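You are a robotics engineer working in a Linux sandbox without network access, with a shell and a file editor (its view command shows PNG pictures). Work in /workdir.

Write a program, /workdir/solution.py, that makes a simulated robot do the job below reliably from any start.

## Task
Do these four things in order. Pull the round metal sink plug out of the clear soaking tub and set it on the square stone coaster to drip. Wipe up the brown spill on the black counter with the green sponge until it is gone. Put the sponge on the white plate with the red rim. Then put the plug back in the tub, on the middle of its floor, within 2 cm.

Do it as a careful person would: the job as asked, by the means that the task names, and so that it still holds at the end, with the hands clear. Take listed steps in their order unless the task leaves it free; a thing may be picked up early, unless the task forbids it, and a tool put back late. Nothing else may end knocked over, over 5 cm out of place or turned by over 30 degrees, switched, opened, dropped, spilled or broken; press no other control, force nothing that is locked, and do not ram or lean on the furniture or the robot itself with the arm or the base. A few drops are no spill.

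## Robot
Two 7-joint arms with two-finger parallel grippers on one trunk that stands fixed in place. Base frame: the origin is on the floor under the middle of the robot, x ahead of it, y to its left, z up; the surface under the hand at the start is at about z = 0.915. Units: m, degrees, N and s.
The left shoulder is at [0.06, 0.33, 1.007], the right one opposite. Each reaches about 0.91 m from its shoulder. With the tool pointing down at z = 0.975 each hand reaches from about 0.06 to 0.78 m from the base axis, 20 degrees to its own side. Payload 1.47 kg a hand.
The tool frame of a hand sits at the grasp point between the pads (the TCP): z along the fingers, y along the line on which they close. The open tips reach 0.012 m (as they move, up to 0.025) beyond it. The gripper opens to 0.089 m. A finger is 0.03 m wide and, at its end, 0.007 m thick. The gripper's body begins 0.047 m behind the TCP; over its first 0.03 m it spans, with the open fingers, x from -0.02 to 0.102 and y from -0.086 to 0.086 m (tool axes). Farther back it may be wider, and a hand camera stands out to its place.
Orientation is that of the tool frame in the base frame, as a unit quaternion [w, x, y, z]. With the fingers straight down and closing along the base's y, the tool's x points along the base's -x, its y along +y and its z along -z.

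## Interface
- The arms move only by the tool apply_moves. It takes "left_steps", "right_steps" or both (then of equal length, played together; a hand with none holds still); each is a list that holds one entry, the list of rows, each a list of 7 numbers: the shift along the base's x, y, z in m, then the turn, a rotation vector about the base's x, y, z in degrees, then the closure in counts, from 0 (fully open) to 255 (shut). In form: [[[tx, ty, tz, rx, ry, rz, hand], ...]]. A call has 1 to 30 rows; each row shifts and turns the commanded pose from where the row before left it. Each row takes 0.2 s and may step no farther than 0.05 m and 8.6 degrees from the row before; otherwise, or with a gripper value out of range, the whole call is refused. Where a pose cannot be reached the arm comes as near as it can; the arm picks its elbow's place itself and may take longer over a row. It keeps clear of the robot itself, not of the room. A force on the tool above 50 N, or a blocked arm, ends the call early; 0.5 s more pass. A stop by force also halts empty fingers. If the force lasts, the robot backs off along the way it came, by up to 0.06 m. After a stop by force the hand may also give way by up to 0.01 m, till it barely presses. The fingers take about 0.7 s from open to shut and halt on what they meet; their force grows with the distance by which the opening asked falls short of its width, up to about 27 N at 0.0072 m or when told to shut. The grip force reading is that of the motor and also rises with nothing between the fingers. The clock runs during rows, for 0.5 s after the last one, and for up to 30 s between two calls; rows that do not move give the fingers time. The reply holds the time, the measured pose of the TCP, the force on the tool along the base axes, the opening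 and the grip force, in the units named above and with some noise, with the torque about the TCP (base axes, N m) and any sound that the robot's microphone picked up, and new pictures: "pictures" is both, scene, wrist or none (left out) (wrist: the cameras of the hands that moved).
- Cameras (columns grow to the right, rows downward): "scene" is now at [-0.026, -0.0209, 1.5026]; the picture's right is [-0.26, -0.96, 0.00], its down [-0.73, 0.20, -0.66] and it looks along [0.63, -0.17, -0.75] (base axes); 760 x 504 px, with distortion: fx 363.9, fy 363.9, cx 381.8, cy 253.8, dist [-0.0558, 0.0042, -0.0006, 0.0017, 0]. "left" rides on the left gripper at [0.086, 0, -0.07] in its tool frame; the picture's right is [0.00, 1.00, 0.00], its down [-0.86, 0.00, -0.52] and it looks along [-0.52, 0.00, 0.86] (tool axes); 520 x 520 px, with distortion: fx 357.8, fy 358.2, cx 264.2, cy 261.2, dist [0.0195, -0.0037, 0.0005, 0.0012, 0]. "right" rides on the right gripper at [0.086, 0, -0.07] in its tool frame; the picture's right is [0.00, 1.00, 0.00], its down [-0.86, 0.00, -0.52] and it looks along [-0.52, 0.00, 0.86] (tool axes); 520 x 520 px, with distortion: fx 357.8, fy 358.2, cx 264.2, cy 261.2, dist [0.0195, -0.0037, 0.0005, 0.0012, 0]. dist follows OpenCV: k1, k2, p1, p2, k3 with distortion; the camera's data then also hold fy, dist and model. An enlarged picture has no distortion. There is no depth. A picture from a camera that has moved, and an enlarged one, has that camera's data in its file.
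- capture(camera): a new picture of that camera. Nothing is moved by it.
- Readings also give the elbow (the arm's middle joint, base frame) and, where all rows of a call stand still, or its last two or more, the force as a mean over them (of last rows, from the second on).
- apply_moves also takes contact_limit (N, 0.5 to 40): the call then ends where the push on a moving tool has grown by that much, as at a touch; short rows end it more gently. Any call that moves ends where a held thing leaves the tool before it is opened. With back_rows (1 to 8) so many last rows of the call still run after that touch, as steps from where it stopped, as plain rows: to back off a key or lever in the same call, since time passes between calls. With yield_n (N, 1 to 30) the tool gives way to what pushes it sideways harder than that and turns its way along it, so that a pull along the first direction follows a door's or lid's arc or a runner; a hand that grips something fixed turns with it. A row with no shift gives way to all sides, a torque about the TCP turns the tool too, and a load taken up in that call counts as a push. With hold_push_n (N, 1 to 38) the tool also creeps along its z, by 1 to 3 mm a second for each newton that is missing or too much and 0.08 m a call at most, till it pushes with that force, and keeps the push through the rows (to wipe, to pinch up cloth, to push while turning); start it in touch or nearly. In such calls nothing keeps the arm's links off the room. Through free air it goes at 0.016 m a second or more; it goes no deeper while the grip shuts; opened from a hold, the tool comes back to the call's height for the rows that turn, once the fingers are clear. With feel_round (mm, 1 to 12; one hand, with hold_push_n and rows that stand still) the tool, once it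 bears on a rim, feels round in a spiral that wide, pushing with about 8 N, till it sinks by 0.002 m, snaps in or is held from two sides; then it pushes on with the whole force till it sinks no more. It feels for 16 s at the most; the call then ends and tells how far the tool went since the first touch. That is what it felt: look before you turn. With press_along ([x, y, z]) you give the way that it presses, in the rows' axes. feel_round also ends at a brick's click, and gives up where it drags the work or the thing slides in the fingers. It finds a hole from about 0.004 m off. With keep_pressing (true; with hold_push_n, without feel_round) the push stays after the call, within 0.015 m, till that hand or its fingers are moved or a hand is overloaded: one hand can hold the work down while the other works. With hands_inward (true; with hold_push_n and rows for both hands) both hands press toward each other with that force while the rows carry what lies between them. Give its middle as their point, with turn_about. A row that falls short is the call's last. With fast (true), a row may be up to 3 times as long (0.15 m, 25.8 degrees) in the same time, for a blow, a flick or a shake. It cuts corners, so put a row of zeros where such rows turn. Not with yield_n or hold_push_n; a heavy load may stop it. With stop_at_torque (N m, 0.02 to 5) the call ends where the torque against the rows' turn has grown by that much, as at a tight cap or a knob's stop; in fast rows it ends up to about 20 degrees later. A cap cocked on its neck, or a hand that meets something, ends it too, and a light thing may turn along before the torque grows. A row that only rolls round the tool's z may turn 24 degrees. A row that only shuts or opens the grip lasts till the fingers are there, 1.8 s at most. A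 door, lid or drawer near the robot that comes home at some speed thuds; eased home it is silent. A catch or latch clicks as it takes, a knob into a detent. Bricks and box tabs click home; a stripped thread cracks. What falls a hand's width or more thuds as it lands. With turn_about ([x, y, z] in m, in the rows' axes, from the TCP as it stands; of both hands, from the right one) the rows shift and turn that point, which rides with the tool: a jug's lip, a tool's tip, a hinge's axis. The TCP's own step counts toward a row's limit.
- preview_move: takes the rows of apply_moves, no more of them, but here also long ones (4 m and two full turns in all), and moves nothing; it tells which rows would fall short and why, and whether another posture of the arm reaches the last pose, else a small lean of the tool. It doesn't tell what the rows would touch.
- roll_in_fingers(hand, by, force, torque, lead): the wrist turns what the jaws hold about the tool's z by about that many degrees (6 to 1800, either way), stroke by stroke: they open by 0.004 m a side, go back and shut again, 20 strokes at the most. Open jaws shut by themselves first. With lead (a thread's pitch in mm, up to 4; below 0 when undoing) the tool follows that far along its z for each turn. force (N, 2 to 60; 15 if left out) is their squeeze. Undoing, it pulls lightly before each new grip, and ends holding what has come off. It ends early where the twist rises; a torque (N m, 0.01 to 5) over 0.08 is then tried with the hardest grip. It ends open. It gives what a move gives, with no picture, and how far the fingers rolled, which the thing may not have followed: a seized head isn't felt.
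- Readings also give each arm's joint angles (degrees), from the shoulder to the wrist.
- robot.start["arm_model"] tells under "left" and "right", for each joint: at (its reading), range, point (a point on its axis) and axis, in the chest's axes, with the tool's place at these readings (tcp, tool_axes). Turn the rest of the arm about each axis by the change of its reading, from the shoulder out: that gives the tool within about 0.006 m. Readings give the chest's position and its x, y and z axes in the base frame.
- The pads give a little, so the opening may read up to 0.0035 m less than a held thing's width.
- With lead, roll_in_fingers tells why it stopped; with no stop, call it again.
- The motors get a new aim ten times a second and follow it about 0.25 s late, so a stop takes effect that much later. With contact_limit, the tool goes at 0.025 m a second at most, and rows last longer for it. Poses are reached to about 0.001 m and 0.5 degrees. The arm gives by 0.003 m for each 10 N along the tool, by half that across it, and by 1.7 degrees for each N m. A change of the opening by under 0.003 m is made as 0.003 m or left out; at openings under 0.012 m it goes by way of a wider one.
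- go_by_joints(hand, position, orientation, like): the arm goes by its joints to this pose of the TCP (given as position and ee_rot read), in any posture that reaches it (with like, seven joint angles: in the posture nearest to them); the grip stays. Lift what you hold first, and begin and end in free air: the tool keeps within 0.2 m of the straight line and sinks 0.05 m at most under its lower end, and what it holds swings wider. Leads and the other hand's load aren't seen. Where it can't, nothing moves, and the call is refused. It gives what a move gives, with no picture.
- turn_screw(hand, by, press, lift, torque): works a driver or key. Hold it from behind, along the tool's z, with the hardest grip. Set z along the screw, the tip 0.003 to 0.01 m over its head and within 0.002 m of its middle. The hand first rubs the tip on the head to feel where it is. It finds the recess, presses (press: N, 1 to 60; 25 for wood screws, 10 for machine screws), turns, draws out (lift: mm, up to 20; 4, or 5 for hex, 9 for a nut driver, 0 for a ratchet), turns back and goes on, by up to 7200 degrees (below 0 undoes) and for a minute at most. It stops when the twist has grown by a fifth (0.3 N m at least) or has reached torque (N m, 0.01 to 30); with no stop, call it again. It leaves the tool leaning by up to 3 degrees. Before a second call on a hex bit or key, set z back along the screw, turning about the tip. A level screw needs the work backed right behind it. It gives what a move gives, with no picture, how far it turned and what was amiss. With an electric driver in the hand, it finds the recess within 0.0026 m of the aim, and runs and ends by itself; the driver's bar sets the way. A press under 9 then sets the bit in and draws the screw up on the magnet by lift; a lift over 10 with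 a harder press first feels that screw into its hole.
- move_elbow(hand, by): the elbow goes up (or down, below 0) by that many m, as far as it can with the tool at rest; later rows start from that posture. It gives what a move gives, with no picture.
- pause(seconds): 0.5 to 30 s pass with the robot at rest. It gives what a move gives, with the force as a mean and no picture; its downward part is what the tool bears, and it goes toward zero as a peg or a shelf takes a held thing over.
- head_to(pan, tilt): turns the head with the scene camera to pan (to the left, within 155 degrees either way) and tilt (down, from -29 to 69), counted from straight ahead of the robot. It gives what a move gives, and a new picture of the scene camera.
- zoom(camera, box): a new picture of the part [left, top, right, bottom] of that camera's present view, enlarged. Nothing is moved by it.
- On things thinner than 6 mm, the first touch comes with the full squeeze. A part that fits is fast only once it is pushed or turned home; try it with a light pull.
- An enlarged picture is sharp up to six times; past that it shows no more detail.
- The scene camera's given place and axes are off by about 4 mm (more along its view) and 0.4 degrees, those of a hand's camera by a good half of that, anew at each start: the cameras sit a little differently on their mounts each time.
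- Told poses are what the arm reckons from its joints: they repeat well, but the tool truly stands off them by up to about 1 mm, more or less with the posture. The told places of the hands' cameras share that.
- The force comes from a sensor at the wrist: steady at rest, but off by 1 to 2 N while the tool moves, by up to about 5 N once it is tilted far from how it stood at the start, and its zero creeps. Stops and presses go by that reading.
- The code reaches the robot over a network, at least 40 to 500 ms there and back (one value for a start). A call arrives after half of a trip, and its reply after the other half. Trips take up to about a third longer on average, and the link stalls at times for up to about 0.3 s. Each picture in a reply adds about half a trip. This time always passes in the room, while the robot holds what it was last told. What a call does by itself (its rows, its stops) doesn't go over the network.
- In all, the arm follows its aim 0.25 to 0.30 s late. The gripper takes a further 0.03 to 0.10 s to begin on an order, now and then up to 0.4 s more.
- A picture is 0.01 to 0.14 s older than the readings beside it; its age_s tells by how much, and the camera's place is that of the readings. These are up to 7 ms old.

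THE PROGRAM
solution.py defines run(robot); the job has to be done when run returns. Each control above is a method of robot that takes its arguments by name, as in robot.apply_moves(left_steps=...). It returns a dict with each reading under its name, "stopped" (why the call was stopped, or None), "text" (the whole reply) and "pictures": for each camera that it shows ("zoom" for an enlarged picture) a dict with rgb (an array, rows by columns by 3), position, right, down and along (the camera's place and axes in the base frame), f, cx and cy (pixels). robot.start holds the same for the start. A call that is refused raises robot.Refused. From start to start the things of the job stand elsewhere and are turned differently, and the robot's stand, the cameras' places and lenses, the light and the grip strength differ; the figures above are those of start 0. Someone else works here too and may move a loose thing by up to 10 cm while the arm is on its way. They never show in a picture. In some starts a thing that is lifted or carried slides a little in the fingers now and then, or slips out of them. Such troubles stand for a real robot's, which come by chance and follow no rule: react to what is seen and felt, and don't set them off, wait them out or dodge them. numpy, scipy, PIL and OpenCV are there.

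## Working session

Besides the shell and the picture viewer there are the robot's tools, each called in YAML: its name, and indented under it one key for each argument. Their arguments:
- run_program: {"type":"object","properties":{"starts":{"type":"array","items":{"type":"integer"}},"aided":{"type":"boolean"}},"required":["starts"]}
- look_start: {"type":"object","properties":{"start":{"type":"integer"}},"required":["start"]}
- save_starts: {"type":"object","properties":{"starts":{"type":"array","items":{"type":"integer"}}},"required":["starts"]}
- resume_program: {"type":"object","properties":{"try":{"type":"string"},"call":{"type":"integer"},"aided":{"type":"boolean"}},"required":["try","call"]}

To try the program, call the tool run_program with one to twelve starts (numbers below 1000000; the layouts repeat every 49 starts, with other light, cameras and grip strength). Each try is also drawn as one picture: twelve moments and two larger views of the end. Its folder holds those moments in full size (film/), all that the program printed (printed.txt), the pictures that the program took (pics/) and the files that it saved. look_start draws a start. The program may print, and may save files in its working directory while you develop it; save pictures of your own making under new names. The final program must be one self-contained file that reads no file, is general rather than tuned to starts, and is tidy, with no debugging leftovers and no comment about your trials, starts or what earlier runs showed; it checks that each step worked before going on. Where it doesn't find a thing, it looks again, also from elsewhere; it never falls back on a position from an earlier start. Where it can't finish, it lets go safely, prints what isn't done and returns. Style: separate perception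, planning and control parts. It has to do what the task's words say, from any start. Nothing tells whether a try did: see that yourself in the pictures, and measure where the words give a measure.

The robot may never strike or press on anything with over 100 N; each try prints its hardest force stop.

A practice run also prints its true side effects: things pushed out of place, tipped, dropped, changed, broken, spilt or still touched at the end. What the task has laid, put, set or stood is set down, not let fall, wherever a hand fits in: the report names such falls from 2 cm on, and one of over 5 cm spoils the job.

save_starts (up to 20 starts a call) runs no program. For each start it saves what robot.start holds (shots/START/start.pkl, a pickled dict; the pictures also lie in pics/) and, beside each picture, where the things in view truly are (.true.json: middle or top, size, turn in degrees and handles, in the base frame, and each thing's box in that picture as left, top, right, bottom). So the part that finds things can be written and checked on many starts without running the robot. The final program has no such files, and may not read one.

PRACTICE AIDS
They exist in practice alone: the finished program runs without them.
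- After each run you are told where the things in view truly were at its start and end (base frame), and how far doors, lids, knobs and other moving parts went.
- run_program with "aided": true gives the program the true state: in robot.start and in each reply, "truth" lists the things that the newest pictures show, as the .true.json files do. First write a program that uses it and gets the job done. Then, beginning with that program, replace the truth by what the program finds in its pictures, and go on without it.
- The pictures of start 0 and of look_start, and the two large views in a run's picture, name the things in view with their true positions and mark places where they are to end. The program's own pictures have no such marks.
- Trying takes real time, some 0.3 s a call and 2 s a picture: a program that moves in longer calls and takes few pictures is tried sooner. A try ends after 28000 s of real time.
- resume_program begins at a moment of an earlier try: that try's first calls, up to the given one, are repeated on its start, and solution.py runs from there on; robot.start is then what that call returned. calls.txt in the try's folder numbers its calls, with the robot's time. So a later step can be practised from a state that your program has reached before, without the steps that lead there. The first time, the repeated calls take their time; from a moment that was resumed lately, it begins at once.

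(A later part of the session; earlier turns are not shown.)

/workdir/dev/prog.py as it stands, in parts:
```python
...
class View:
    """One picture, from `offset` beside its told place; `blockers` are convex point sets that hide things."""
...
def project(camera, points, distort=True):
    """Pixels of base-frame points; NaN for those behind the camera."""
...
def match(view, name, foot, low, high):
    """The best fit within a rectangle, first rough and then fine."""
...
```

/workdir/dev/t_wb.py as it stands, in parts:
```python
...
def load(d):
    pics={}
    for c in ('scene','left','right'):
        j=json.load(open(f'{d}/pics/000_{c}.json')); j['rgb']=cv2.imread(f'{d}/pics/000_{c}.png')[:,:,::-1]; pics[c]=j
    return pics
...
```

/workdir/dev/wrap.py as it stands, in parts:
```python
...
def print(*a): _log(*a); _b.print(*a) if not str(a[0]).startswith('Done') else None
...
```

run_program:
  starts: [626073,750387,25874,753133,439093,482116,588545,269556,911996,54840,262258,359916]

```text
start 626073: the program ran to its end; ended at 222 s after 108 calls; force stops 0; side effects: none; picture: runs/042_start626073/film.png
truly, at the start (base frame, m): plug middle [0.639, 0.07, 0.932], turned -90.0 degrees; travertine coaster middle [0.344, 0.127, 0.919], turned -8.0 degrees; green sponge middle [0.68, 0.28, 0.93]; side plate middle [0.321, -0.147, 0.925], turned 28.0 degrees; soak tub top [0.639, 0.07, 0.919], turned -90.0 degrees; soaking tub middle [0.639, 0.07, 0.945], turned -90.0 degrees; nut dish middle [0.679, -0.16, 0.938], turned -90.0 degrees; pecan in its shell middle [0.545, -0.335, 0.931], turned -90.0 degrees; pecan in its shell middle [0.545, -0.367, 0.931], turned -83.0 degrees; orange half middle [0.635, -0.355, 0.939],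 turned -90.0 degrees; pecan in its shell middle [0.545, -0.399, 0.931], turned -96.0 degrees; pecan in its shell middle [0.545, -0.431, 0.931], turned -92.0 degrees
truly, at the end (base frame, m): plug middle [0.642, 0.072, 0.932], turned -60.0 degrees; travertine coaster middle [0.344, 0.127, 0.919], turned -8.0 degrees; green sponge middle [0.32, -0.146, 0.936]; side plate middle [0.321, -0.147, 0.925], turned 28.0 degrees
truly, parts that move: citrus press lever turns from 0 (shut) to 92 (open) degrees: 0 at the start, 0 to 0 on the way, 0 at the end; pecan cracker lever turns from 0 (shut) to 92 (open) degrees: 0 at the start, 0 to 0 on the way, 0 at the end
Done: finding the things.
Trying again: the fingers met something above the plug.
Done: setting the plug on the coaster.
Done: wiping up the spill.
Done: putting the sponge on the plate.
Trying again: the plug is not in the fingers.
Done: putting the plug back in the tub.
Done: checking the result.

start 750387: the program ran to its end; ended at 208 s after 86 calls; force stops 0; side effects: none; picture: runs/042_start750387/film.png
truly, at the start (base frame, m): plug middle [0.633, 0.02, 0.932], turned -90.0 degrees; travertine coaster middle [0.343, 0.053, 0.919], turned -67.0 degrees; green sponge middle [0.68, 0.23, 0.93]; side plate middle [0.421, -0.178, 0.925], turned 49.0 degrees; soak tub top [0.633, 0.02, 0.919], turned -90.0 degrees; soaking tub middle [0.633, 0.02, 0.945], turned -90.0 degrees; nut dish middle [0.673, -0.21, 0.938], turned -90.0 degrees; pecan in its shell middle [0.545, -0.385, 0.931], turned -90.0 degrees
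truly, at the end (base frame, m): plug middle [0.63, 0.016, 0.932], turned -100.0 degrees; travertine coaster middle [0.343, 0.053, 0.919], turned -67.0 degrees; green sponge middle [0.418, -0.18, 0.936]; side plate middle [0.421, -0.178, 0.925], turned 49.0 degrees; soak tub top [0.633, 0.02, 0.919], turned -90.0 degrees
truly, parts that move: citrus press lever turns from 0 (shut) to 92 (open) degrees: 0 at the start, 0 to 0 on the way, 0 at the end; pecan cracker lever turns from 0 (shut) to 92 (open) degrees: 0 at the start, 0 to 0 on the way, 0 at the end
Done: finding the things.
Done: setting the plug on the coaster.
Done: wiping up the spill.
Done: putting the sponge on the plate.
Done: putting the plug back in the tub.
Done: checking the result.

start 25874: the program ran to its end; ended at 225 s after 99 calls; force stops 0; side effects: none; picture: runs/042_start25874/film.png
truly, at the start (base frame, m): plug middle [0.652, 0.02, 0.932], turned -90.0 degrees; travertine coaster middle [0.448, 0.091, 0.919], turned 69.0 degrees; green sponge middle [0.78, 0.23, 0.93]; side plate middle [0.477, -0.226, 0.925], turned 4.0 degrees; soak tub top [0.652, 0.02, 0.919], turned -90.0 degrees; soaking tub middle [0.652, 0.02, 0.945], turned -90.0 degrees
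truly, at the end (base frame, m): plug middle [0.649, 0.019, 0.932], turned -96.0 degrees; travertine coaster middle [0.448, 0.091, 0.919], turned 69.0 degrees; green sponge middle [0.478, -0.226, 0.936]; side plate middle [0.477, -0.226, 0.925], turned 4.0 degrees; soak tub top [0.652, 0.02, 0.919], turned -90.0 degrees
truly, parts that move: citrus press lever turns from 0 (shut) to 92 (open) degrees: 0 at the start, 0 to 0 on the way, 0 at the end
Done: finding the things.
Done: setting the plug on the coaster.
Done: wiping up the spill.
Done: putting the sponge on the plate.
Done: putting the plug back in the tub.
Done: checking the result.

start 753133: the program ran to its end; ended at 219 s after 89 calls; force stops 0; side effects: none; picture: runs/042_start753133/film.png
truly, at the start (base frame, m): plug middle [0.652, 0.02, 0.932], turned -90.0 degrees; travertine coaster middle [0.273, 0.199, 0.919], turned 29.0 degrees; green sponge middle [0.73, 0.23, 0.93]; side plate middle [0.466, -0.224, 0.925], turned 88.0 degrees; soak tub top [0.652, 0.02, 0.919], turned -90.0 degrees; soaking tub middle [0.652, 0.02, 0.945], turned -90.0 degrees; nut dish middle [0.692, -0.21, 0.938], turned -90.0 degrees
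truly, at the end (base frame, m): plug middle [0.652, 0.022, 0.932], turned -86.0 degrees; travertine coaster middle [0.273, 0.199, 0.919], turned 29.0 degrees; green sponge middle [0.467, -0.224, 0.936]; side plate middle [0.466, -0.224, 0.925], turned 88.0 degrees; soak tub top [0.652, 0.02, 0.919], turned -90.0 degrees
truly, parts that move: citrus press lever turns from 0 (shut) to 92 (open) degrees: 0 at the start, 0 to 0 on the way, 0 at the end
Done: finding the things.
Done: setting the plug on the coaster.
Done: wiping up the spill.
Done: putting the sponge on the plate.
Done: putting the plug back in the tub.
Done: checking the result.

start 439093: the program ran to its end; ended at 242 s after 97 calls; force stops 0; side effects: none; picture: runs/042_start439093/film.png
truly, at the start (base frame, m): plug middle [0.49, 0.02, 0.932], turned -90.0 degrees; travertine coaster middle [0.263, 0.035, 0.919], turned -175.0 degrees; green sponge middle [0.73, 0.23, 0.93]; side plate middle [0.336, -0.347, 0.925], turned -167.0 degrees; soak tub top [0.49, 0.02, 0.919], turned -90.0 degrees; soaking tub middle [0.49, 0.02, 0.945], turned -90.0 degrees; nut dish middle [0.53, -0.21, 0.938], turned -90.0 degrees
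truly, at the end (base frame, m): plug middle [0.488, 0.02, 0.932], turned -90.0 degrees; travertine coaster middle [0.263, 0.035, 0.919], turned -175.0 degrees; green sponge middle [0.333, -0.344, 0.936]; side plate middle [0.336, -0.347, 0.925], turned -167.0 degrees; soak tub top [0.49, 0.02, 0.919], turned -90.0 degrees
truly, parts that move: citrus press lever turns from 0 (shut) to 92 (open) degrees: 0 at the start, 0 to 0 on the way, 0 at the end
Done: finding the things.
Done: setting the plug on the coaster.
Done: wiping up the spill.
Done: putting the sponge on the plate.
Done: putting the plug back in the tub.
Done: checking the result.

start 482116: the program ran to its end; ended at 219 s after 86 calls; force stops 0; side effects: none; picture: runs/042_start482116/film.png
truly, at the start (base frame, m): plug middle [0.55, -0.041, 0.932], turned -90.0 degrees; travertine coaster middle [0.341, 0.001, 0.919], turned 151.0 degrees; green sponge middle [0.73, 0.23, 0.93]; side plate middle [0.362, -0.358, 0.925], turned -146.0 degrees; soak tub top [0.55, -0.041, 0.919], turned -90.0 degrees; soaking tub middle [0.55, -0.041, 0.945], turned -90.0 degrees
truly, at the end (base frame, m): plug middle [0.547, -0.045, 0.932], turned -89.0 degrees; travertine coaster middle [0.341, 0.001, 0.919], turned 151.0 degrees; green sponge middle [0.358, -0.357, 0.936]; side plate middle [0.362, -0.358, 0.925], turned -146.0 degrees; soak tub top [0.55, -0.041, 0.919], turned -90.0 degrees
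truly, parts that move: citrus press lever turns from 0 (shut) to 92 (open) degrees: 0 at the start, 0 to 0 on the way, 0 at the end
Done: finding the things.
Done: setting the plug on the coaster.
Done: wiping up the spill.
Done: putting the sponge on the plate.
Done: putting the plug back in the tub.
Done: checking the result.

start 588545: the program ran to its end; ended at 229 s after 102 calls; force stops 0; side effects: none; picture: runs/042_start588545/film.png
truly, at the start (base frame, m): plug middle [0.558, -0.03, 0.932], turned -90.0 degrees; travertine coaster middle [0.384, -0.051, 0.919], turned 155.0 degrees; green sponge middle [0.68, 0.18, 0.93]; side plate middle [0.365, -0.311, 0.925], turned 170.0 degrees; soak tub top [0.558, -0.03, 0.919], turned -90.0 degrees; soaking tub middle [0.558, -0.03, 0.945], turned -90.0 degrees; nut dish middle [0.598, -0.26, 0.938], turned -90.0 degrees
truly, at the end (base frame, m): plug middle [0.56, -0.031, 0.932], turned -129.0 degrees; travertine coaster middle [0.384, -0.051, 0.919], turned 155.0 degrees; green sponge middle [0.362, -0.309, 0.936]; side plate middle [0.365, -0.311, 0.925], turned 170.0 degrees; soak tub top [0.562, -0.03, 0.919], turned -89.0 degrees
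truly, parts that move: citrus press lever turns from 0 (shut) to 92 (open) degrees: 0 at the start, 0 to 0 on the way, 0 at the end
Done: finding the things.
Trying again: the plug is not in the fingers.
Done: setting the plug on the coaster.
Done: wiping up the spill.
Done: putting the sponge on the plate.
Done: putting the plug back in the tub.
Done: checking the result.

start 269556: the program ran to its end; ended at 255 s after 104 calls; force stops 0; side effects: none; picture: runs/042_start269556/film.png
truly, at the start (base frame, m): plug middle [0.418, 0.02, 0.932], turned -90.0 degrees; travertine coaster middle [0.244, 0.081, 0.919], turned -36.0 degrees; green sponge middle [0.68, 0.23, 0.93]; side plate middle [0.271, -0.183, 0.925], turned -80.0 degrees; soak tub top [0.418, 0.02, 0.919], turned -90.0 degrees; soaking tub middle [0.418, 0.02, 0.945], turned -90.0 degrees; nut dish middle [0.458, -0.21, 0.938], turned -90.0 degrees; pecan in its shell middle [0.545, -0.385, 0.931], turned -90.0 degrees; pecan in its shell middle [0.545, -0.417, 0.931], turned -83.0 degrees
truly, at the end (base frame, m): plug middle [0.417, 0.019, 0.932], turned -78.0 degrees; travertine coaster middle [0.244, 0.081, 0.919], turned -35.0 degrees; green sponge middle [0.269, -0.184, 0.936]; side plate middle [0.271, -0.183, 0.925], turned -80.0 degrees; soak tub top [0.418, 0.02, 0.919], turned -90.0 degrees
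truly, parts that move: citrus press lever turns from 0 (shut) to 92 (open) degrees: 0 at the start, 0 to 0 on the way, 0 at the end
Done: finding the things.
Done: setting the plug on the coaster.
Done: wiping up the spill.
Done: putting the sponge on the plate.
Trying again: the plug has slid in the fingers.
Done: putting the plug back in the tub.
Done: checking the result.

start 911996: the program ran to its end; ended at 222 s after 94 calls; force stops 0; side effects: none; picture: runs/042_start911996/film.png
truly, at the start (base frame, m): plug middle [0.648, 0.07, 0.932], turned -90.0 degrees; travertine coaster middle [0.272, 0.144, 0.919], turned 155.0 degrees; green sponge middle [0.68, 0.28, 0.93]; side plate middle [0.333, -0.11, 0.925], turned -146.0 degrees; soaking tub middle [0.648, 0.07, 0.945], turned -90.0 degrees; pecan in its shell middle [0.545, -0.335, 0.931], turned -90.0 degrees; nut dish middle [0.688, -0.16, 0.938], turned -90.0 degrees; pecan in its shell middle [0.545, -0.367, 0.931], turned -83.0 degrees; pecan in its shell middle [0.545, -0.399, 0.931], turned -96.0 degrees
truly, at the end (base frame, m): plug middle [0.649, 0.069, 0.932], turned -91.0 degrees; travertine coaster middle [0.272, 0.144, 0.919], turned 155.0 degrees; green sponge middle [0.335, -0.11, 0.936]; side plate middle [0.333, -0.11, 0.925], turned -146.0 degrees; soak tub top [0.648, 0.07, 0.919], turned -90.0 degrees
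truly, parts that move: citrus press lever turns from 0 (shut) to 92 (open) degrees: 0 at the start, 0 to 0 on the way, 0 at the end; pecan cracker lever turns from 0 (shut) to 92 (open) degrees: 0 at the start, 0 to 0 on the way, 0 at the end
Done: finding the things.
Done: setting the plug on the coaster.
Done: wiping up the spill.
Done: putting the sponge on the plate.
Done: putting the plug back in the tub.
Done: checking the result.

start 54840: the program ran to its end; ended at 196 s after 86 calls; force stops 0; side effects: none; picture: runs/042_start54840/film.png
truly, at the start (base frame, m): plug middle [0.448, -0.03, 0.932], turned -90.0 degrees; travertine coaster middle [0.264, -0.187, 0.919], turned 30.0 degrees; green sponge middle [0.68, 0.18, 0.93]; side plate middle [0.294, -0.391, 0.925], turned -12.0 degrees; soak tub top [0.448, -0.03, 0.919], turned -90.0 degrees; soaking tub middle [0.448, -0.03, 0.945], turned -90.0 degrees; nut dish middle [0.488, -0.26, 0.938], turned -90.0 degrees; pecan in its shell middle [0.545, -0.435, 0.931], turned -90.0 degrees
truly, at the end (base frame, m): plug middle [0.448, -0.032, 0.932], turned -82.0 degrees; travertine coaster middle [0.264, -0.187, 0.919], turned 30.0 degrees; green sponge middle [0.295, -0.393, 0.936]; side plate middle [0.294, -0.391, 0.925], turned -12.0 degrees; soak tub top [0.448, -0.03, 0.919], turned -90.0 degrees
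truly, parts that move: citrus press lever turns from 0 (shut) to 92 (open) degrees: 0 at the start, 0 to 0 on the way, 0 at the end
Done: finding the things.
Done: setting the plug on the coaster.
Done: wiping up the spill.
Done: putting the sponge on the plate.
Done: putting the plug back in the tub.
Done: checking the result.

start 262258: the program ran to its end; ended at 251 s after 109 calls; force stops 0; side effects: none; picture: runs/042_start262258/film.png
truly, at the start (base frame, m): plug middle [0.633, 0.07, 0.932], turned -90.0 degrees; travertine coaster middle [0.331, 0.155, 0.919], turned 125.0 degrees; green sponge middle [0.68, 0.28, 0.93]; side plate middle [0.278, -0.132, 0.925], turned 120.0 degrees; soak tub top [0.633, 0.07, 0.919], turned -90.0 degrees; soaking tub middle [0.633, 0.07, 0.945], turned -90.0 degrees; nut dish middle [0.673, -0.16, 0.938], turned -90.0 degrees; pecan in its shell middle [0.545, -0.335, 0.931], turned -90.0 degrees; pecan in its shell middle [0.545, -0.367, 0.931], turned -83.0 degrees; pecan in its shell middle [0.545, -0.399, 0.931], turned -96.0 degrees
truly, at the end (base frame, m): plug middle [0.632, 0.066, 0.932], turned -95.0 degrees; travertine coaster middle [0.331, 0.155, 0.919], turned 124.0 degrees; green sponge middle [0.278, -0.133, 0.936]; side plate middle [0.278, -0.132, 0.925], turned 120.0 degrees; soak tub top [0.633, 0.07, 0.919], turned -90.0 degrees
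truly, parts that move: citrus press lever turns from 0 (shut) to 92 (open) degrees: 0 at the start, 0 to 0 on the way, 0 at the end; pecan cracker lever turns from 0 (shut) to 92 (open) degrees: 0 at the start, 0 to 0 on the way, 0 at the end
Done: finding the things.
Done: setting the plug on the coaster.
Done: wiping up the spill.
Done: putting the sponge on the plate.
Trying again: the plug has slid in the fingers.
Done: putting the plug back in the tub.
Done: checking the result.

start 359916: the program ran to its end; ended at 244 s after 101 calls; force stops 0; side effects: none; picture: runs/042_start359916/film.png
truly, at the start (base frame, m): plug middle [0.405, -0.03, 0.932], turned -90.0 degrees; travertine coaster middle [0.22, -0.084, 0.919], turned 177.0 degrees; green sponge middle [0.68, 0.18, 0.93]; side plate middle [0.278, -0.304, 0.925], turned 4.0 degrees; soak tub top [0.405, -0.03, 0.919], turned -90.0 degrees; soaking tub middle [0.405, -0.03, 0.945], turned -90.0 degrees; nut dish middle [0.445, -0.26, 0.938], turned -90.0 degrees; pecan in its shell middle [0.545, -0.435, 0.931], turned -90.0 degrees; pecan in its shell middle [0.545, -0.467, 0.931], turned -83.0 degrees
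truly, at the end (base frame, m): plug middle [0.406, -0.039, 0.932], turned -85.0 degrees; travertine coaster middle [0.219, -0.085, 0.919], turned 177.0 degrees; green sponge middle [0.277, -0.307, 0.936]; side plate middle [0.278, -0.304, 0.925], turned 4.0 degrees; soak tub top [0.405, -0.03, 0.919], turned -90.0 degrees
truly, parts that move: citrus press lever turns from 0 (shut) to 92 (open) degrees: 0 at the start, 0 to 0 on the way, 0 at the end
Done: finding the things.
Done: setting the plug on the coaster.
Done: wiping up the spill.
Done: putting the sponge on the plate.
Trying again: the plug is not in the fingers.
Done: putting the plug back in the tub.
Done: checking the result.
```

```bash
cd /workdir/dev; cmp ../solution.py final_v3.py && echo same; python3 t_final.py '042_*'; ls ../runs/042_start626073 ../runs/042_start626073/pics | head -70; head -30 ../runs/042_start626073/calls.txt
```

```text
same
../runs/042_start626073:
calls.txt
film
film.png
pics
printed.txt
solution.py

../runs/042_start626073/pics:
000_left.json
000_left.png
000_right.json
000_right.png
000_scene.json
000_scene.png
003_scene.json
003_scene.png
004_zoom.json
004_zoom.png
007_left.json
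007_left.png
010_zoom.json
010_zoom.png
012_zoom.json
012_zoom.png
017_zoom.json
017_zoom.png
020_zoom.json
020_zoom.png
022_zoom.json
022_zoom.png
028_left.json
028_left.png
032_scene.json
032_scene.png
033_left.json
033_left.png
037_zoom.json
037_zoom.png
043_zoom.json
043_zoom.png
046_zoom.json
046_zoom.png
048_zoom.json
048_zoom.png
052_left.json
052_left.png
057_scene.json
057_scene.png
058_zoom.json
058_zoom.png
069_scene.json
069_scene.png
070_zoom.json
070_zoom.png
080_scene.json
080_scene.png
081_zoom.json
081_zoom.png
082_scene.json
082_scene.png
086_zoom.json
086_zoom.png
092_zoom.json
092_zoom.png
094_zoom.json
094_zoom.png
097_zoom.json
097_zoom.png
101_left.json
1 5.5 s apply_moves
2 6.7 s head_to
3 13.1 s zoom
4 16.5 s apply_moves
5 16.6 s capture
6 20.1 s apply_moves
7 20.2 s zoom
8 24.5 s apply_moves
9 24.5 s zoom
10 25.8 s apply_moves
11 29.0 s apply_moves
12 30.4 s apply_moves
13 30.4 s zoom
14 35.4 s apply_moves
15 35.4 s zoom
16 39.3 s apply_moves
17 39.4 s zoom
18 40.5 s apply_moves
19 44.5 s apply_moves
20 45.9 s apply_moves
21 46.0 s capture
22 48.2 s apply_moves
23 54.8 s pause
24 54.8 s capture
25 57.4 s capture
26 58.6 s apply_moves
27 62.8 s apply_moves
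28 62.9 s zoom
29 64.6 s apply_moves
30 67.2 s apply_moves
```

View /workdir/dev/m1.png

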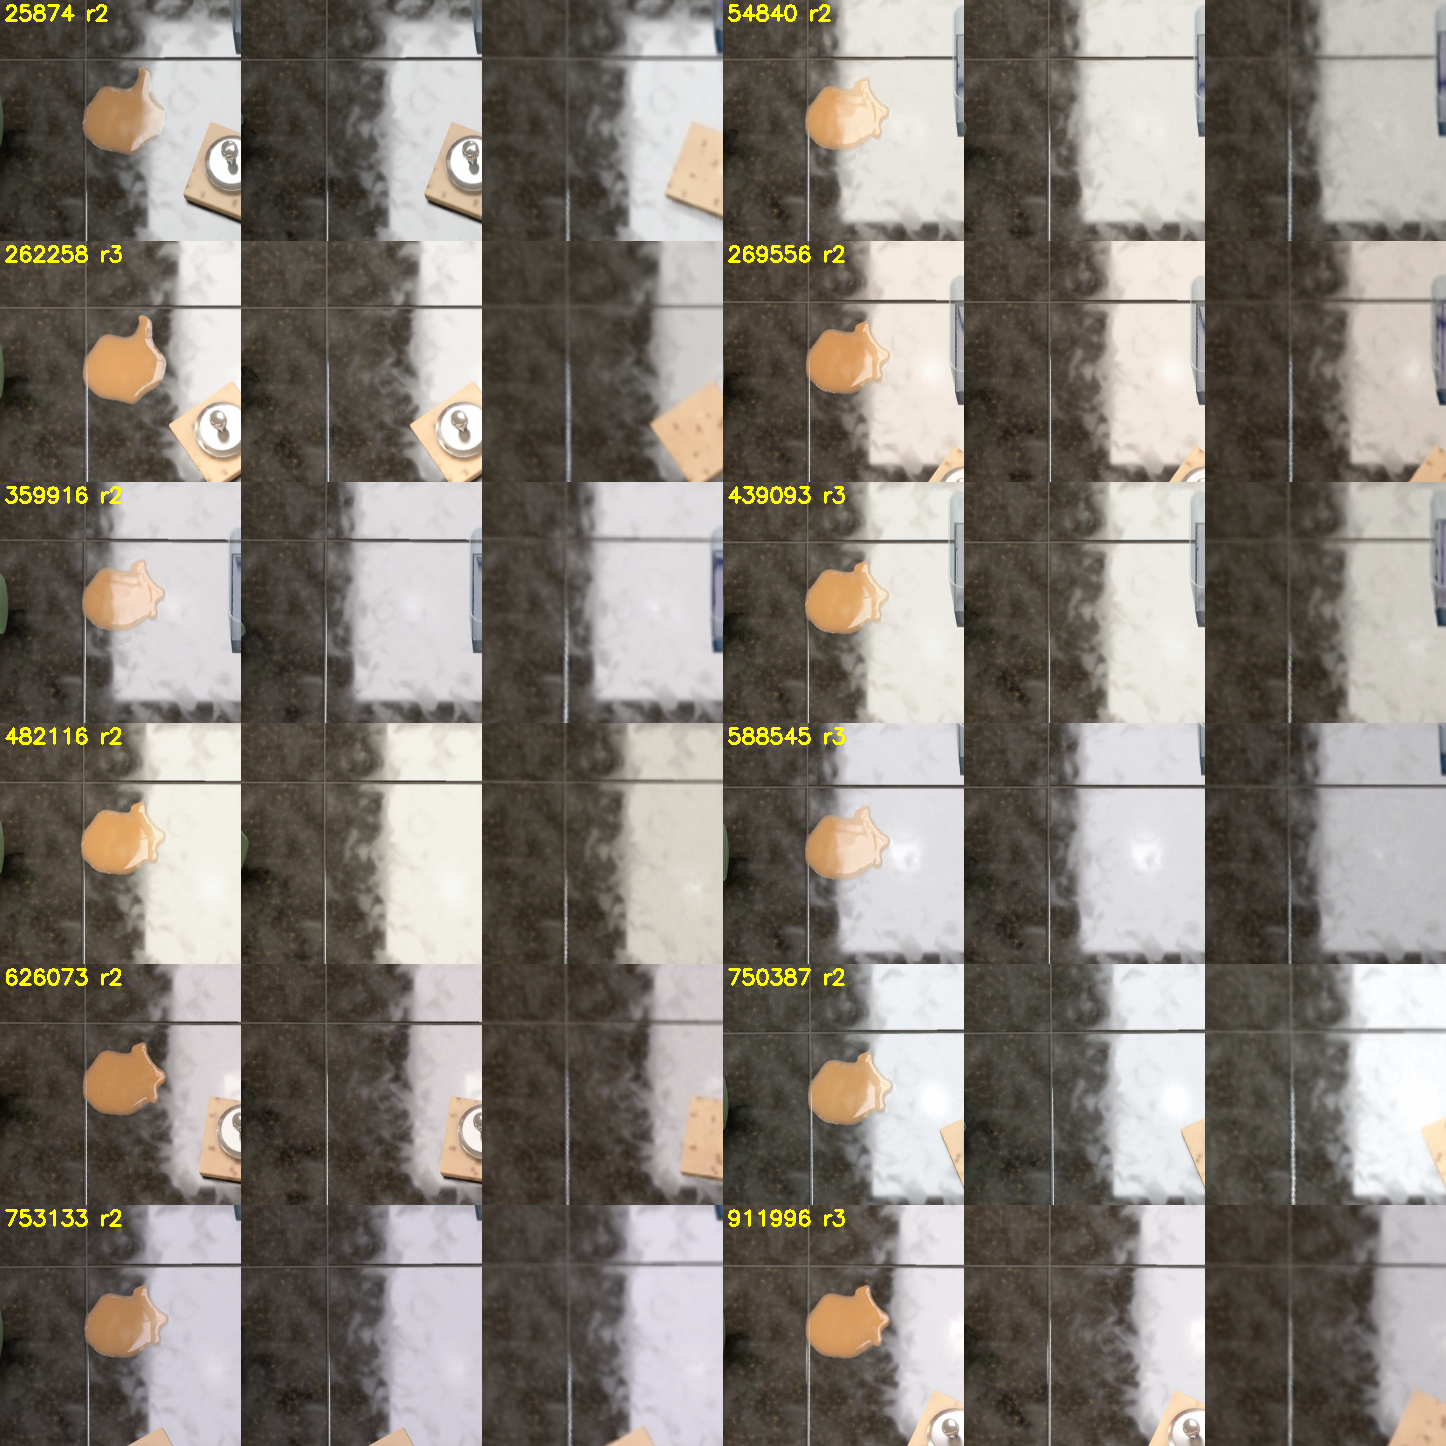

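View /workdir/runs/042_start626073/film.png

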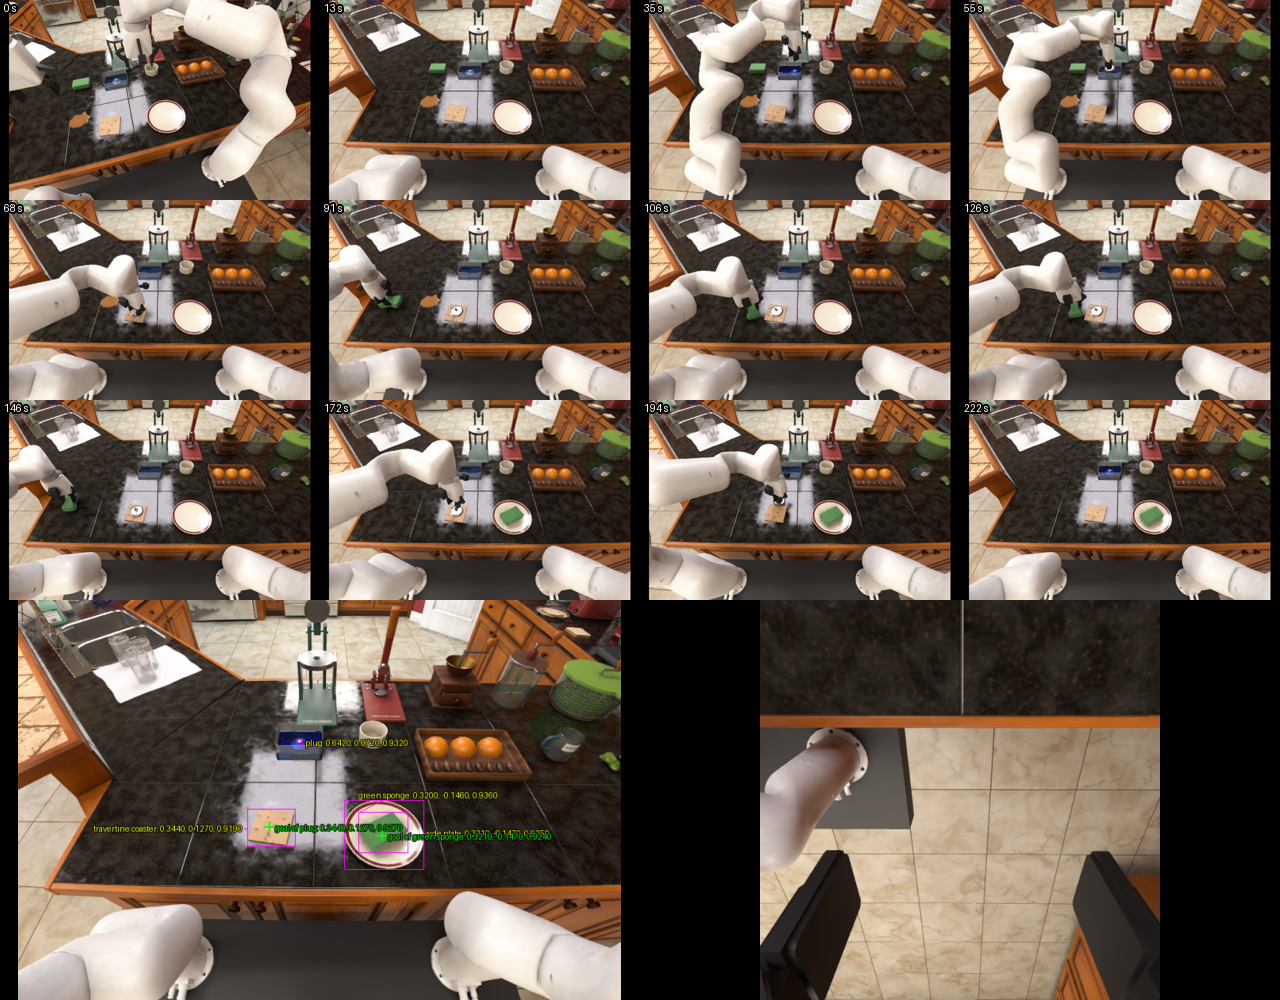

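```bash
cd /workdir/dev; python3 - <<'E'
import json,cv2,numpy as np,prog as P
d='../runs/042_start626073/pics/'
ims=[]
for n in ['010_zoom','012_zoom','017_zoom','020_zoom','022_zoom','028_left']:
    j=json.load(open(d+n+'.json')); j['rgb']=cv2.imread(d+n+'.png')[:,:,::-1]
    v=P.View(j); t=P.match(v,'plug',0.919,np.array([0.639,0.07])-0.13,np.array([0.639,0.07])+0.13); t2=P.match(v,'plug',0.919,np.array([0.639,0.07])-0.012,np.array([0.639,0.07])+0.012)
    print(n,np.round(j['position'],3),np.round(t.xy,3),round(t.score,2),np.round(t2.xy,3),round(t2.score,2))
    im=np.ascontiguousarray(j['rgb'][:,:,::-1])
    for c,col in ((t.xy,(0,255,255)),((0.639,0.07),(0,255,0))):
        px=P.project(j,[*c,0.938]); cv2.drawMarker(im,tuple(int(x) for x in px),col,0,20,2)
    ims.append(cv2.resize(im,(480,480)))
cv2.imwrite('m2.png',np.vstack([np.hstack(ims[:3]),np.hstack(ims[3:])]))
E
```

```text
010_zoom [0.727 0.032 1.136] [0.636 0.073] 0.72 [0.635 0.073] 0.71
012_zoom [0.713 0.039 1.073] [0.635 0.073] 0.71 [0.635 0.074] 0.7
017_zoom [0.712 0.038 1.132] [0.636 0.043] 0.8 [0.651 0.055] 0.19
020_zoom [ 0.68  -0.028  1.133] [0.638 0.043] 0.74 [0.642 0.051] 0.2
022_zoom [ 0.671 -0.035  1.074] [0.638 0.046] 0.72 [0.633 0.051] 0.29
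028_left [ 0.672 -0.032  1.022] [0.597 0.154] 0.31 [0.625 0.077] 0.06
```

View /workdir/dev/m2.png

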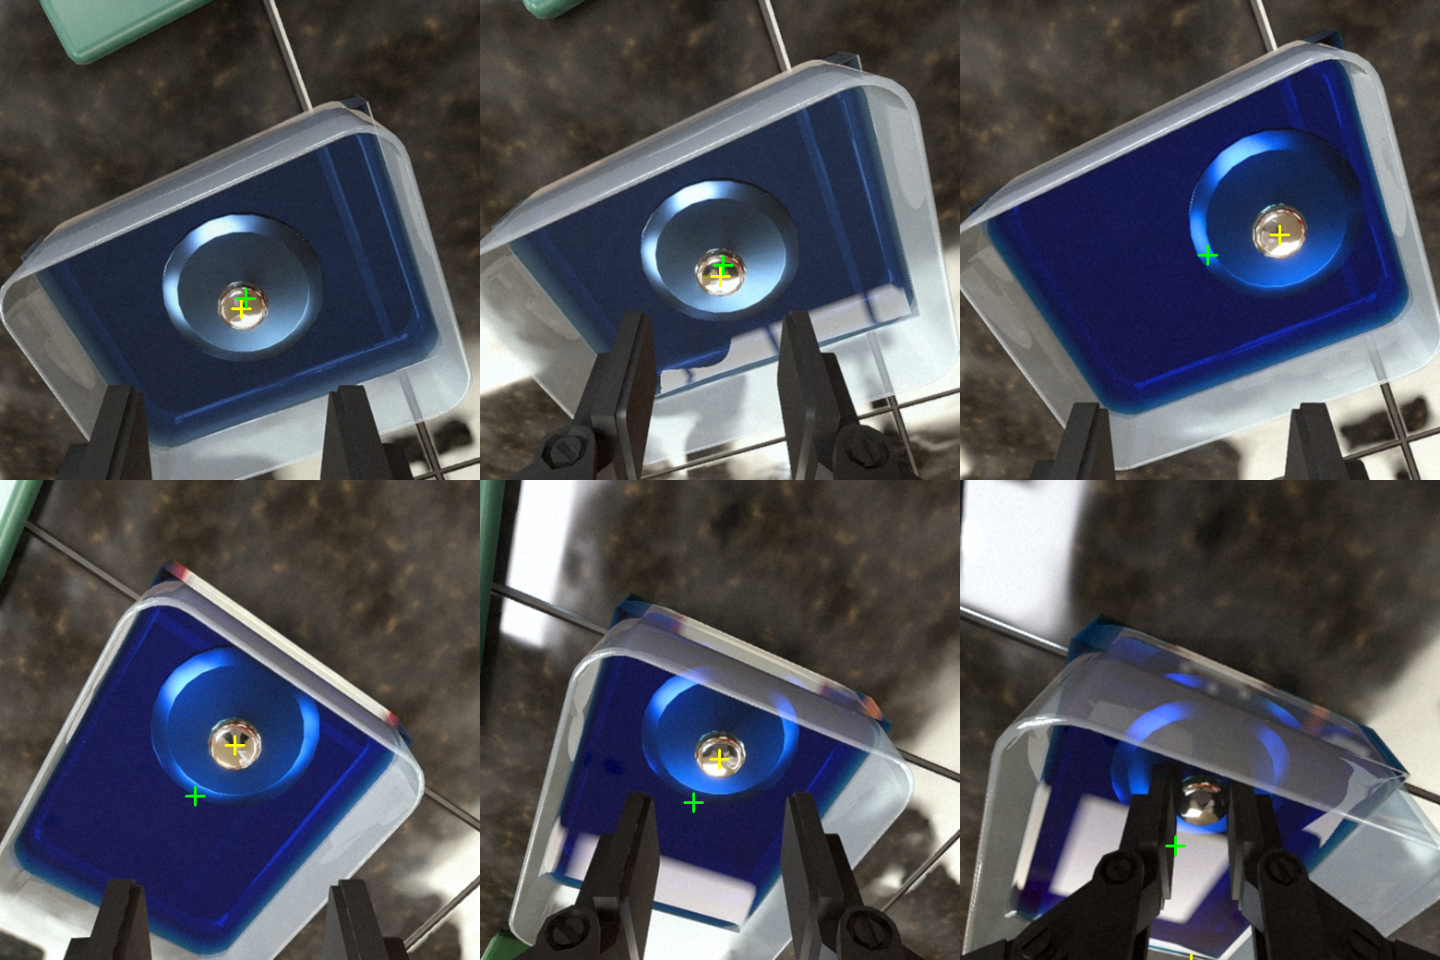

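run_program:
  starts: [533867,383193,126287,46810,5847,50046,142706,930235,181761,609042,699693,222091]

```text
start 533867: the program ran to its end; ended at 224 s after 90 calls; force stops 0; side effects: none; picture: runs/043_start533867/film.png
truly, at the start (base frame, m): plug middle [0.509, 0.02, 0.932], turned -90.0 degrees; travertine coaster middle [0.324, 0.105, 0.919], turned -167.0 degrees; green sponge middle [0.73, 0.23, 0.93]; side plate middle [0.305, -0.222, 0.925], turned -17.0 degrees; soak tub top [0.509, 0.02, 0.919], turned -90.0 degrees; soaking tub middle [0.509, 0.02, 0.945], turned -90.0 degrees; nut dish middle [0.549, -0.21, 0.938], turned -90.0 degrees
truly, at the end (base frame, m): plug middle [0.508, 0.02, 0.932], turned -92.0 degrees; travertine coaster middle [0.324, 0.105, 0.919], turned -167.0 degrees; green sponge middle [0.306, -0.22, 0.936]; side plate middle [0.305, -0.222, 0.925], turned -17.0 degrees; soak tub top [0.509, 0.02, 0.919], turned -90.0 degrees
truly, parts that move: citrus press lever turns from 0 (shut) to 92 (open) degrees: 0 at the start, 0 to 0 on the way, 0 at the end
Done: finding the things.
Done: setting the plug on the coaster.
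Done: wiping up the spill.
Done: putting the sponge on the plate.
Done: putting the plug back in the tub.
Done: checking the result.

start 383193: the program ran to its end; ended at 183 s after 86 calls; force stops 0; side effects: none; picture: runs/043_start383193/film.png
truly, at the start (base frame, m): plug middle [0.516, -0.03, 0.932], turned -90.0 degrees; travertine coaster middle [0.289, -0.048, 0.919], turned 133.0 degrees; green sponge middle [0.73, 0.18, 0.93]; side plate middle [0.323, -0.278, 0.925], turned 129.0 degrees; soak tub top [0.516, -0.03, 0.919], turned -90.0 degrees; soaking tub middle [0.516, -0.03, 0.945], turned -90.0 degrees; nut dish middle [0.556, -0.26, 0.938], turned -90.0 degrees; pecan in its shell middle [0.595, -0.435, 0.931], turned -90.0 degrees
truly, at the end (base frame, m): plug middle [0.515, -0.032, 0.932], turned -86.0 degrees; travertine coaster middle [0.289, -0.048, 0.919], turned 133.0 degrees; green sponge middle [0.322, -0.28, 0.936]; side plate middle [0.323, -0.278, 0.925], turned 129.0 degrees; soak tub top [0.516, -0.03, 0.919], turned -90.0 degrees
truly, parts that move: citrus press lever turns from 0 (shut) to 92 (open) degrees: 0 at the start, 0 to 0 on the way, 0 at the end
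Done: finding the things.
Done: setting the plug on the coaster.
Done: wiping up the spill.
Done: putting the sponge on the plate.
Done: putting the plug back in the tub.
Done: checking the result.

start 126287: the program ran to its end; ended at 257 s after 125 calls; force stops 0; side effects: none; picture: runs/043_start126287/film.png
truly, at the start (base frame, m): plug middle [0.537, 0.02, 0.932], turned -90.0 degrees; travertine coaster middle [0.34, 0.081, 0.919], turned 6.0 degrees; green sponge middle [0.78, 0.23, 0.93]; side plate middle [0.375, -0.207, 0.925], turned 10.0 degrees; soak tub top [0.537, 0.02, 0.919], turned -90.0 degrees; soaking tub middle [0.537, 0.02, 0.945], turned -90.0 degrees; nut dish middle [0.577, -0.21, 0.938], turned -90.0 degrees
truly, at the end (base frame, m): plug middle [0.533, 0.017, 0.932], turned -89.0 degrees; travertine coaster middle [0.34, 0.081, 0.919], turned 6.0 degrees; green sponge middle [0.373, -0.205, 0.936]; side plate middle [0.375, -0.207, 0.925], turned 10.0 degrees; soak tub top [0.537, 0.02, 0.919], turned -90.0 degrees
truly, parts that move: citrus press lever turns from 0 (shut) to 92 (open) degrees: 0 at the start, 0 to 0 on the way, 0 at the end
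Done: finding the things.
Done: setting the plug on the coaster.
Done: wiping up the spill.
Done: putting the sponge on the plate.
Trying again: the plug has slid in the fingers.
Done: putting the plug back in the tub.
Done: checking the result.

start 46810: the program ran to its end; ended at 256 s after 99 calls; force stops 0; side effects: none; picture: runs/043_start46810/film.png
truly, at the start (base frame, m): plug middle [0.531, 0.07, 0.932], turned -90.0 degrees; travertine coaster middle [0.34, 0.245, 0.919], turned 131.0 degrees; green sponge middle [0.78, 0.28, 0.93]; side plate middle [0.385, -0.143, 0.925], turned 6.0 degrees; soak tub top [0.531, 0.07, 0.919], turned -90.0 degrees; nut dish middle [0.571, -0.16, 0.938], turned -90.0 degrees; soaking tub middle [0.531, 0.07, 0.945], turned -90.0 degrees
truly, at the end (base frame, m): plug middle [0.532, 0.07, 0.932], turned -90.0 degrees; travertine coaster middle [0.34, 0.245, 0.919], turned 131.0 degrees; green sponge middle [0.386, -0.143, 0.936]; side plate middle [0.385, -0.143, 0.925], turned 6.0 degrees; soak tub top [0.531, 0.07, 0.919], turned -90.0 degrees
truly, parts that move: citrus press lever turns from 0 (shut) to 92 (open) degrees: 0 at the start, 0 to 0 on the way, 0 at the end
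Done: finding the things.
Done: setting the plug on the coaster.
Done: wiping up the spill.
Done: putting the sponge on the plate.
Done: putting the plug back in the tub.
Done: checking the result.

start 5847: the program ran to its end; ended at 242 s after 103 calls; force stops 0; side effects: none; picture: runs/043_start5847/film.png
truly, at the start (base frame, m): plug middle [0.653, 0.02, 0.932], turned -90.0 degrees; travertine coaster middle [0.269, 0.121, 0.919], turned 111.0 degrees; green sponge middle [0.73, 0.23, 0.93]; side plate middle [0.333, -0.126, 0.925], turned 110.0 degrees; soak tub top [0.653, 0.02, 0.919], turned -90.0 degrees; pecan in its shell middle [0.595, -0.545, 0.931], turned -94.0 degrees; pecan in its shell middle [0.595, -0.513, 0.931], turned -82.0 degrees; pecan in its shell middle [0.595, -0.577, 0.931], turned -94.0 degrees; pecan in its shell middle [0.595, -0.481, 0.931], turned -92.0 degrees; pecan in its shell middle [0.595, -0.609, 0.931], turned -82.0 degrees; pecan in its shell middle [0.595, -0.449, 0.931], turned -96.0 degrees; pecan in its shell middle [0.595, -0.417, 0.931], turned -83.0 degrees; pecan in its shell middle [0.595, -0.385, 0.931], turned -90.0 degrees; wooden fruit tray middle [0.65, -0.5, 0.932], turned -90.0 degrees; orange half middle [0.685, -0.581, 0.939], turned -90.0 degrees; orange half middle [0.685, -0.493, 0.939], turned -90.0 degrees
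truly, at the end (base frame, m): plug middle [0.654, 0.02, 0.932], turned -102.0 degrees; travertine coaster middle [0.269, 0.121, 0.919], turned 111.0 degrees; green sponge middle [0.333, -0.123, 0.936]; side plate middle [0.333, -0.126, 0.925], turned 110.0 degrees; soak tub top [0.653, 0.02, 0.919], turned -90.0 degrees
truly, parts that move: citrus press lever turns from 0 (shut) to 92 (open) degrees: 0 at the start, 0 to 0 on the way, 0 at the end
Done: finding the things.
Done: setting the plug on the coaster.
Done: wiping up the spill.
Done: putting the sponge on the plate.
Trying again: the plug is not in the fingers.
Looking again: the plug is not where it was last seen.
Done: putting the plug back in the tub.
Done: checking the result.

start 50046: the program ran to its end; ended at 237 s after 96 calls; force stops 0; side effects: none; picture: runs/043_start50046/film.png
truly, at the start (base frame, m): plug middle [0.55, 0.056, 0.932], turned -90.0 degrees; travertine coaster middle [0.379, 0.018, 0.919], turned -6.0 degrees; green sponge middle [0.73, 0.23, 0.93]; side plate middle [0.293, -0.285, 0.925], turned -86.0 degrees; soak tub top [0.55, 0.056, 0.919], turned -90.0 degrees; nut dish middle [0.59, -0.174, 0.938], turned -90.0 degrees; soaking tub middle [0.55, 0.056, 0.945], turned -90.0 degrees; pecan in its shell middle [0.595, -0.385, 0.931], turned -90.0 degrees
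truly, at the end (base frame, m): plug middle [0.546, 0.053, 0.932], turned -91.0 degrees; travertine coaster middle [0.379, 0.018, 0.919], turned -6.0 degrees; green sponge middle [0.29, -0.287, 0.936]; side plate middle [0.293, -0.285, 0.925], turned -86.0 degrees
truly, parts that move: citrus press lever turns from 0 (shut) to 92 (open) degrees: 0 at the start, 0 to 0 on the way, 0 at the end
Done: finding the things.
Done: setting the plug on the coaster.
Done: wiping up the spill.
Done: putting the sponge on the plate.
Done: putting the plug back in the tub.
Done: checking the result.

start 142706: the program ran to its end; ended at 194 s after 86 calls; force stops 0; side effects: none; picture: runs/043_start142706/film.png
truly, at the start (base frame, m): plug middle [0.624, 0.02, 0.932], turned -90.0 degrees; travertine coaster middle [0.343, 0.144, 0.919], turned -127.0 degrees; green sponge middle [0.73, 0.23, 0.93]; side plate middle [0.356, -0.146, 0.925], turned -146.0 degrees; soak tub top [0.624, 0.02, 0.919], turned -90.0 degrees; soaking tub middle [0.624, 0.02, 0.945], turned -90.0 degrees
truly, at the end (base frame, m): plug middle [0.624, 0.021, 0.932], turned -90.0 degrees; travertine coaster middle [0.343, 0.144, 0.919], turned -127.0 degrees; green sponge middle [0.355, -0.142, 0.936]; side plate middle [0.356, -0.146, 0.925], turned -146.0 degrees
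truly, parts that move: citrus press lever turns from 0 (shut) to 92 (open) degrees: 0 at the start, 0 to 0 on the way, 0 at the end
Done: finding the things.
Done: setting the plug on the coaster.
Done: wiping up the spill.
Done: putting the sponge on the plate.
Done: putting the plug back in the tub.
Done: checking the result.

start 930235: the program ran to its end; ended at 247 s after 94 calls; force stops 0; side effects: none; picture: runs/043_start930235/film.png
truly, at the start (base frame, m): plug middle [0.657, 0.02, 0.932], turned -90.0 degrees; travertine coaster middle [0.305, 0.09, 0.919], turned 179.0 degrees; green sponge middle [0.68, 0.23, 0.93]; side plate middle [0.373, -0.203, 0.925], turned 106.0 degrees; soak tub top [0.657, 0.02, 0.919], turned -90.0 degrees
truly, at the end (base frame, m): plug middle [0.657, 0.02, 0.932], turned -93.0 degrees; travertine coaster middle [0.305, 0.09, 0.919], turned 179.0 degrees; green sponge middle [0.373, -0.203, 0.936]; side plate middle [0.373, -0.203, 0.925], turned 106.0 degrees; soak tub top [0.657, 0.02, 0.919], turned -90.0 degrees
truly, parts that move: citrus press lever turns from 0 (shut) to 92 (open) degrees: 0 at the start, 0 to 0 on the way, 0 at the end; pecan cracker lever turns from 0 (shut) to 92 (open) degrees: 0 at the start, 0 to 0 on the way, 0 at the end
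Done: finding the things.
Done: setting the plug on the coaster.
Done: wiping up the spill.
Done: putting the sponge on the plate.
Done: putting the plug back in the tub.
Done: checking the result.

start 181761: the program ran to its end; ended at 245 s after 115 calls; force stops 0; side effects: none; picture: runs/043_start181761/film.png
truly, at the start (base frame, m): plug middle [0.565, -0.03, 0.932], turned -90.0 degrees; travertine coaster middle [0.404, 0.086, 0.919], turned -22.0 degrees; green sponge middle [0.78, 0.18, 0.93]; side plate middle [0.386, -0.258, 0.925], turned 25.0 degrees; soak tub top [0.565, -0.03, 0.919], turned -90.0 degrees; soaking tub middle [0.565, -0.03, 0.945], turned -90.0 degrees; nut dish middle [0.605, -0.26, 0.938], turned -90.0 degrees
truly, at the end (base frame, m): plug middle [0.56, -0.034, 0.932], turned -79.0 degrees; travertine coaster middle [0.404, 0.086, 0.919], turned -22.0 degrees; green sponge middle [0.381, -0.26, 0.936]; side plate middle [0.386, -0.258, 0.925], turned 25.0 degrees
truly, parts that move: citrus press lever turns from 0 (shut) to 92 (open) degrees: 0 at the start, 0 to 0 on the way, 0 at the end
Done: finding the things.
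Done: setting the plug on the coaster.
Done: wiping up the spill.
Done: putting the sponge on the plate.
Trying again: the plug has slid in the fingers.
Done: putting the plug back in the tub.
Done: checking the result.

start 609042: the program ran to its end; ended at 210 s after 94 calls; force stops 0; side effects: none; picture: runs/043_start609042/film.png
truly, at the start (base frame, m): plug middle [0.61, 0.07, 0.932], turned -90.0 degrees; travertine coaster middle [0.475, 0.097, 0.919], turned -119.0 degrees; green sponge middle [0.73, 0.28, 0.93]; side plate middle [0.388, -0.173, 0.925], turned 169.0 degrees; soak tub top [0.61, 0.07, 0.919], turned -90.0 degrees; soaking tub middle [0.61, 0.07, 0.945], turned -90.0 degrees
truly, at the end (base frame, m): plug middle [0.61, 0.069, 0.932], turned -91.0 degrees; travertine coaster middle [0.475, 0.097, 0.919], turned -119.0 degrees; green sponge middle [0.385, -0.172, 0.936]; side plate middle [0.388, -0.173, 0.925], turned 169.0 degrees
truly, parts that move: citrus press lever turns from 0 (shut) to 92 (open) degrees: 0 at the start, 0 to 0 on the way, 0 at the end
Done: finding the things.
Done: setting the plug on the coaster.
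Done: wiping up the spill.
Done: putting the sponge on the plate.
Done: putting the plug back in the tub.
Done: checking the result.

start 699693: the program ran to its end; ended at 237 s after 115 calls; force stops 0; side effects: none; picture: runs/043_start699693/film.png
truly, at the start (base frame, m): plug middle [0.584, 0.02, 0.932], turned -90.0 degrees; travertine coaster middle [0.432, 0.103, 0.919], turned -29.0 degrees; green sponge middle [0.83, 0.23, 0.93]; side plate middle [0.426, -0.233, 0.925], turned 23.0 degrees; soak tub top [0.584, 0.02, 0.919], turned -90.0 degrees; soaking tub middle [0.584, 0.02, 0.945], turned -90.0 degrees; nut dish middle [0.624, -0.21, 0.938], turned -90.0 degrees
truly, at the end (base frame, m): plug middle [0.583, 0.019, 0.932], turned -99.0 degrees; travertine coaster middle [0.432, 0.103, 0.919], turned -29.0 degrees; green sponge middle [0.427, -0.23, 0.936]; side plate middle [0.426, -0.233, 0.925], turned 23.0 degrees; soak tub top [0.584, 0.02, 0.919], turned -90.0 degrees
truly, parts that move: citrus press lever turns from 0 (shut) to 92 (open) degrees: 0 at the start, 0 to 0 on the way, 0 at the end
Done: finding the things.
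Done: setting the plug on the coaster.
Done: wiping up the spill.
Done: putting the sponge on the plate.
Trying again: the plug is not in the fingers.
Done: putting the plug back in the tub.
Done: checking the result.

start 222091: the program ran to its end; ended at 258 s after 131 calls; force stops 0; side effects: none; picture: runs/043_start222091/film.png
truly, at the start (base frame, m): plug middle [0.714, 0.02, 0.932], turned -90.0 degrees; travertine coaster middle [0.371, 0.036, 0.919], turned 134.0 degrees; green sponge middle [0.73, 0.23, 0.93]; side plate middle [0.399, -0.279, 0.925], turned 94.0 degrees; soak tub top [0.714, 0.02, 0.919], turned -90.0 degrees; pecan in its shell middle [0.595, -0.385, 0.931], turned -90.0 degrees
truly, at the end (base frame, m): plug middle [0.713, 0.015, 0.932], turned -98.0 degrees; travertine coaster middle [0.371, 0.036, 0.919], turned 134.0 degrees; green sponge middle [0.398, -0.281, 0.936]; side plate middle [0.399, -0.279, 0.925], turned 94.0 degrees; soak tub top [0.714, 0.02, 0.919], turned -90.0 degrees
truly, parts that move: citrus press lever turns from 0 (shut) to 92 (open) degrees: 0 at the start, 0 to 0 on the way, 0 at the end; pecan cracker lever turns from 0 (shut) to 92 (open) degrees: 0 at the start, 0 to 0 on the way, 0 at the end
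Done: finding the things.
Trying again: the plug is not in the fingers.
Done: setting the plug on the coaster.
Done: wiping up the spill.
Done: putting the sponge on the plate.
Trying again: the plug has slid in the fingers.
Done: putting the plug back in the tub.
Done: checking the result.
```

```bash
cd /workdir/dev; python3 t_final.py '043_*'
```

```text
(no output)
```

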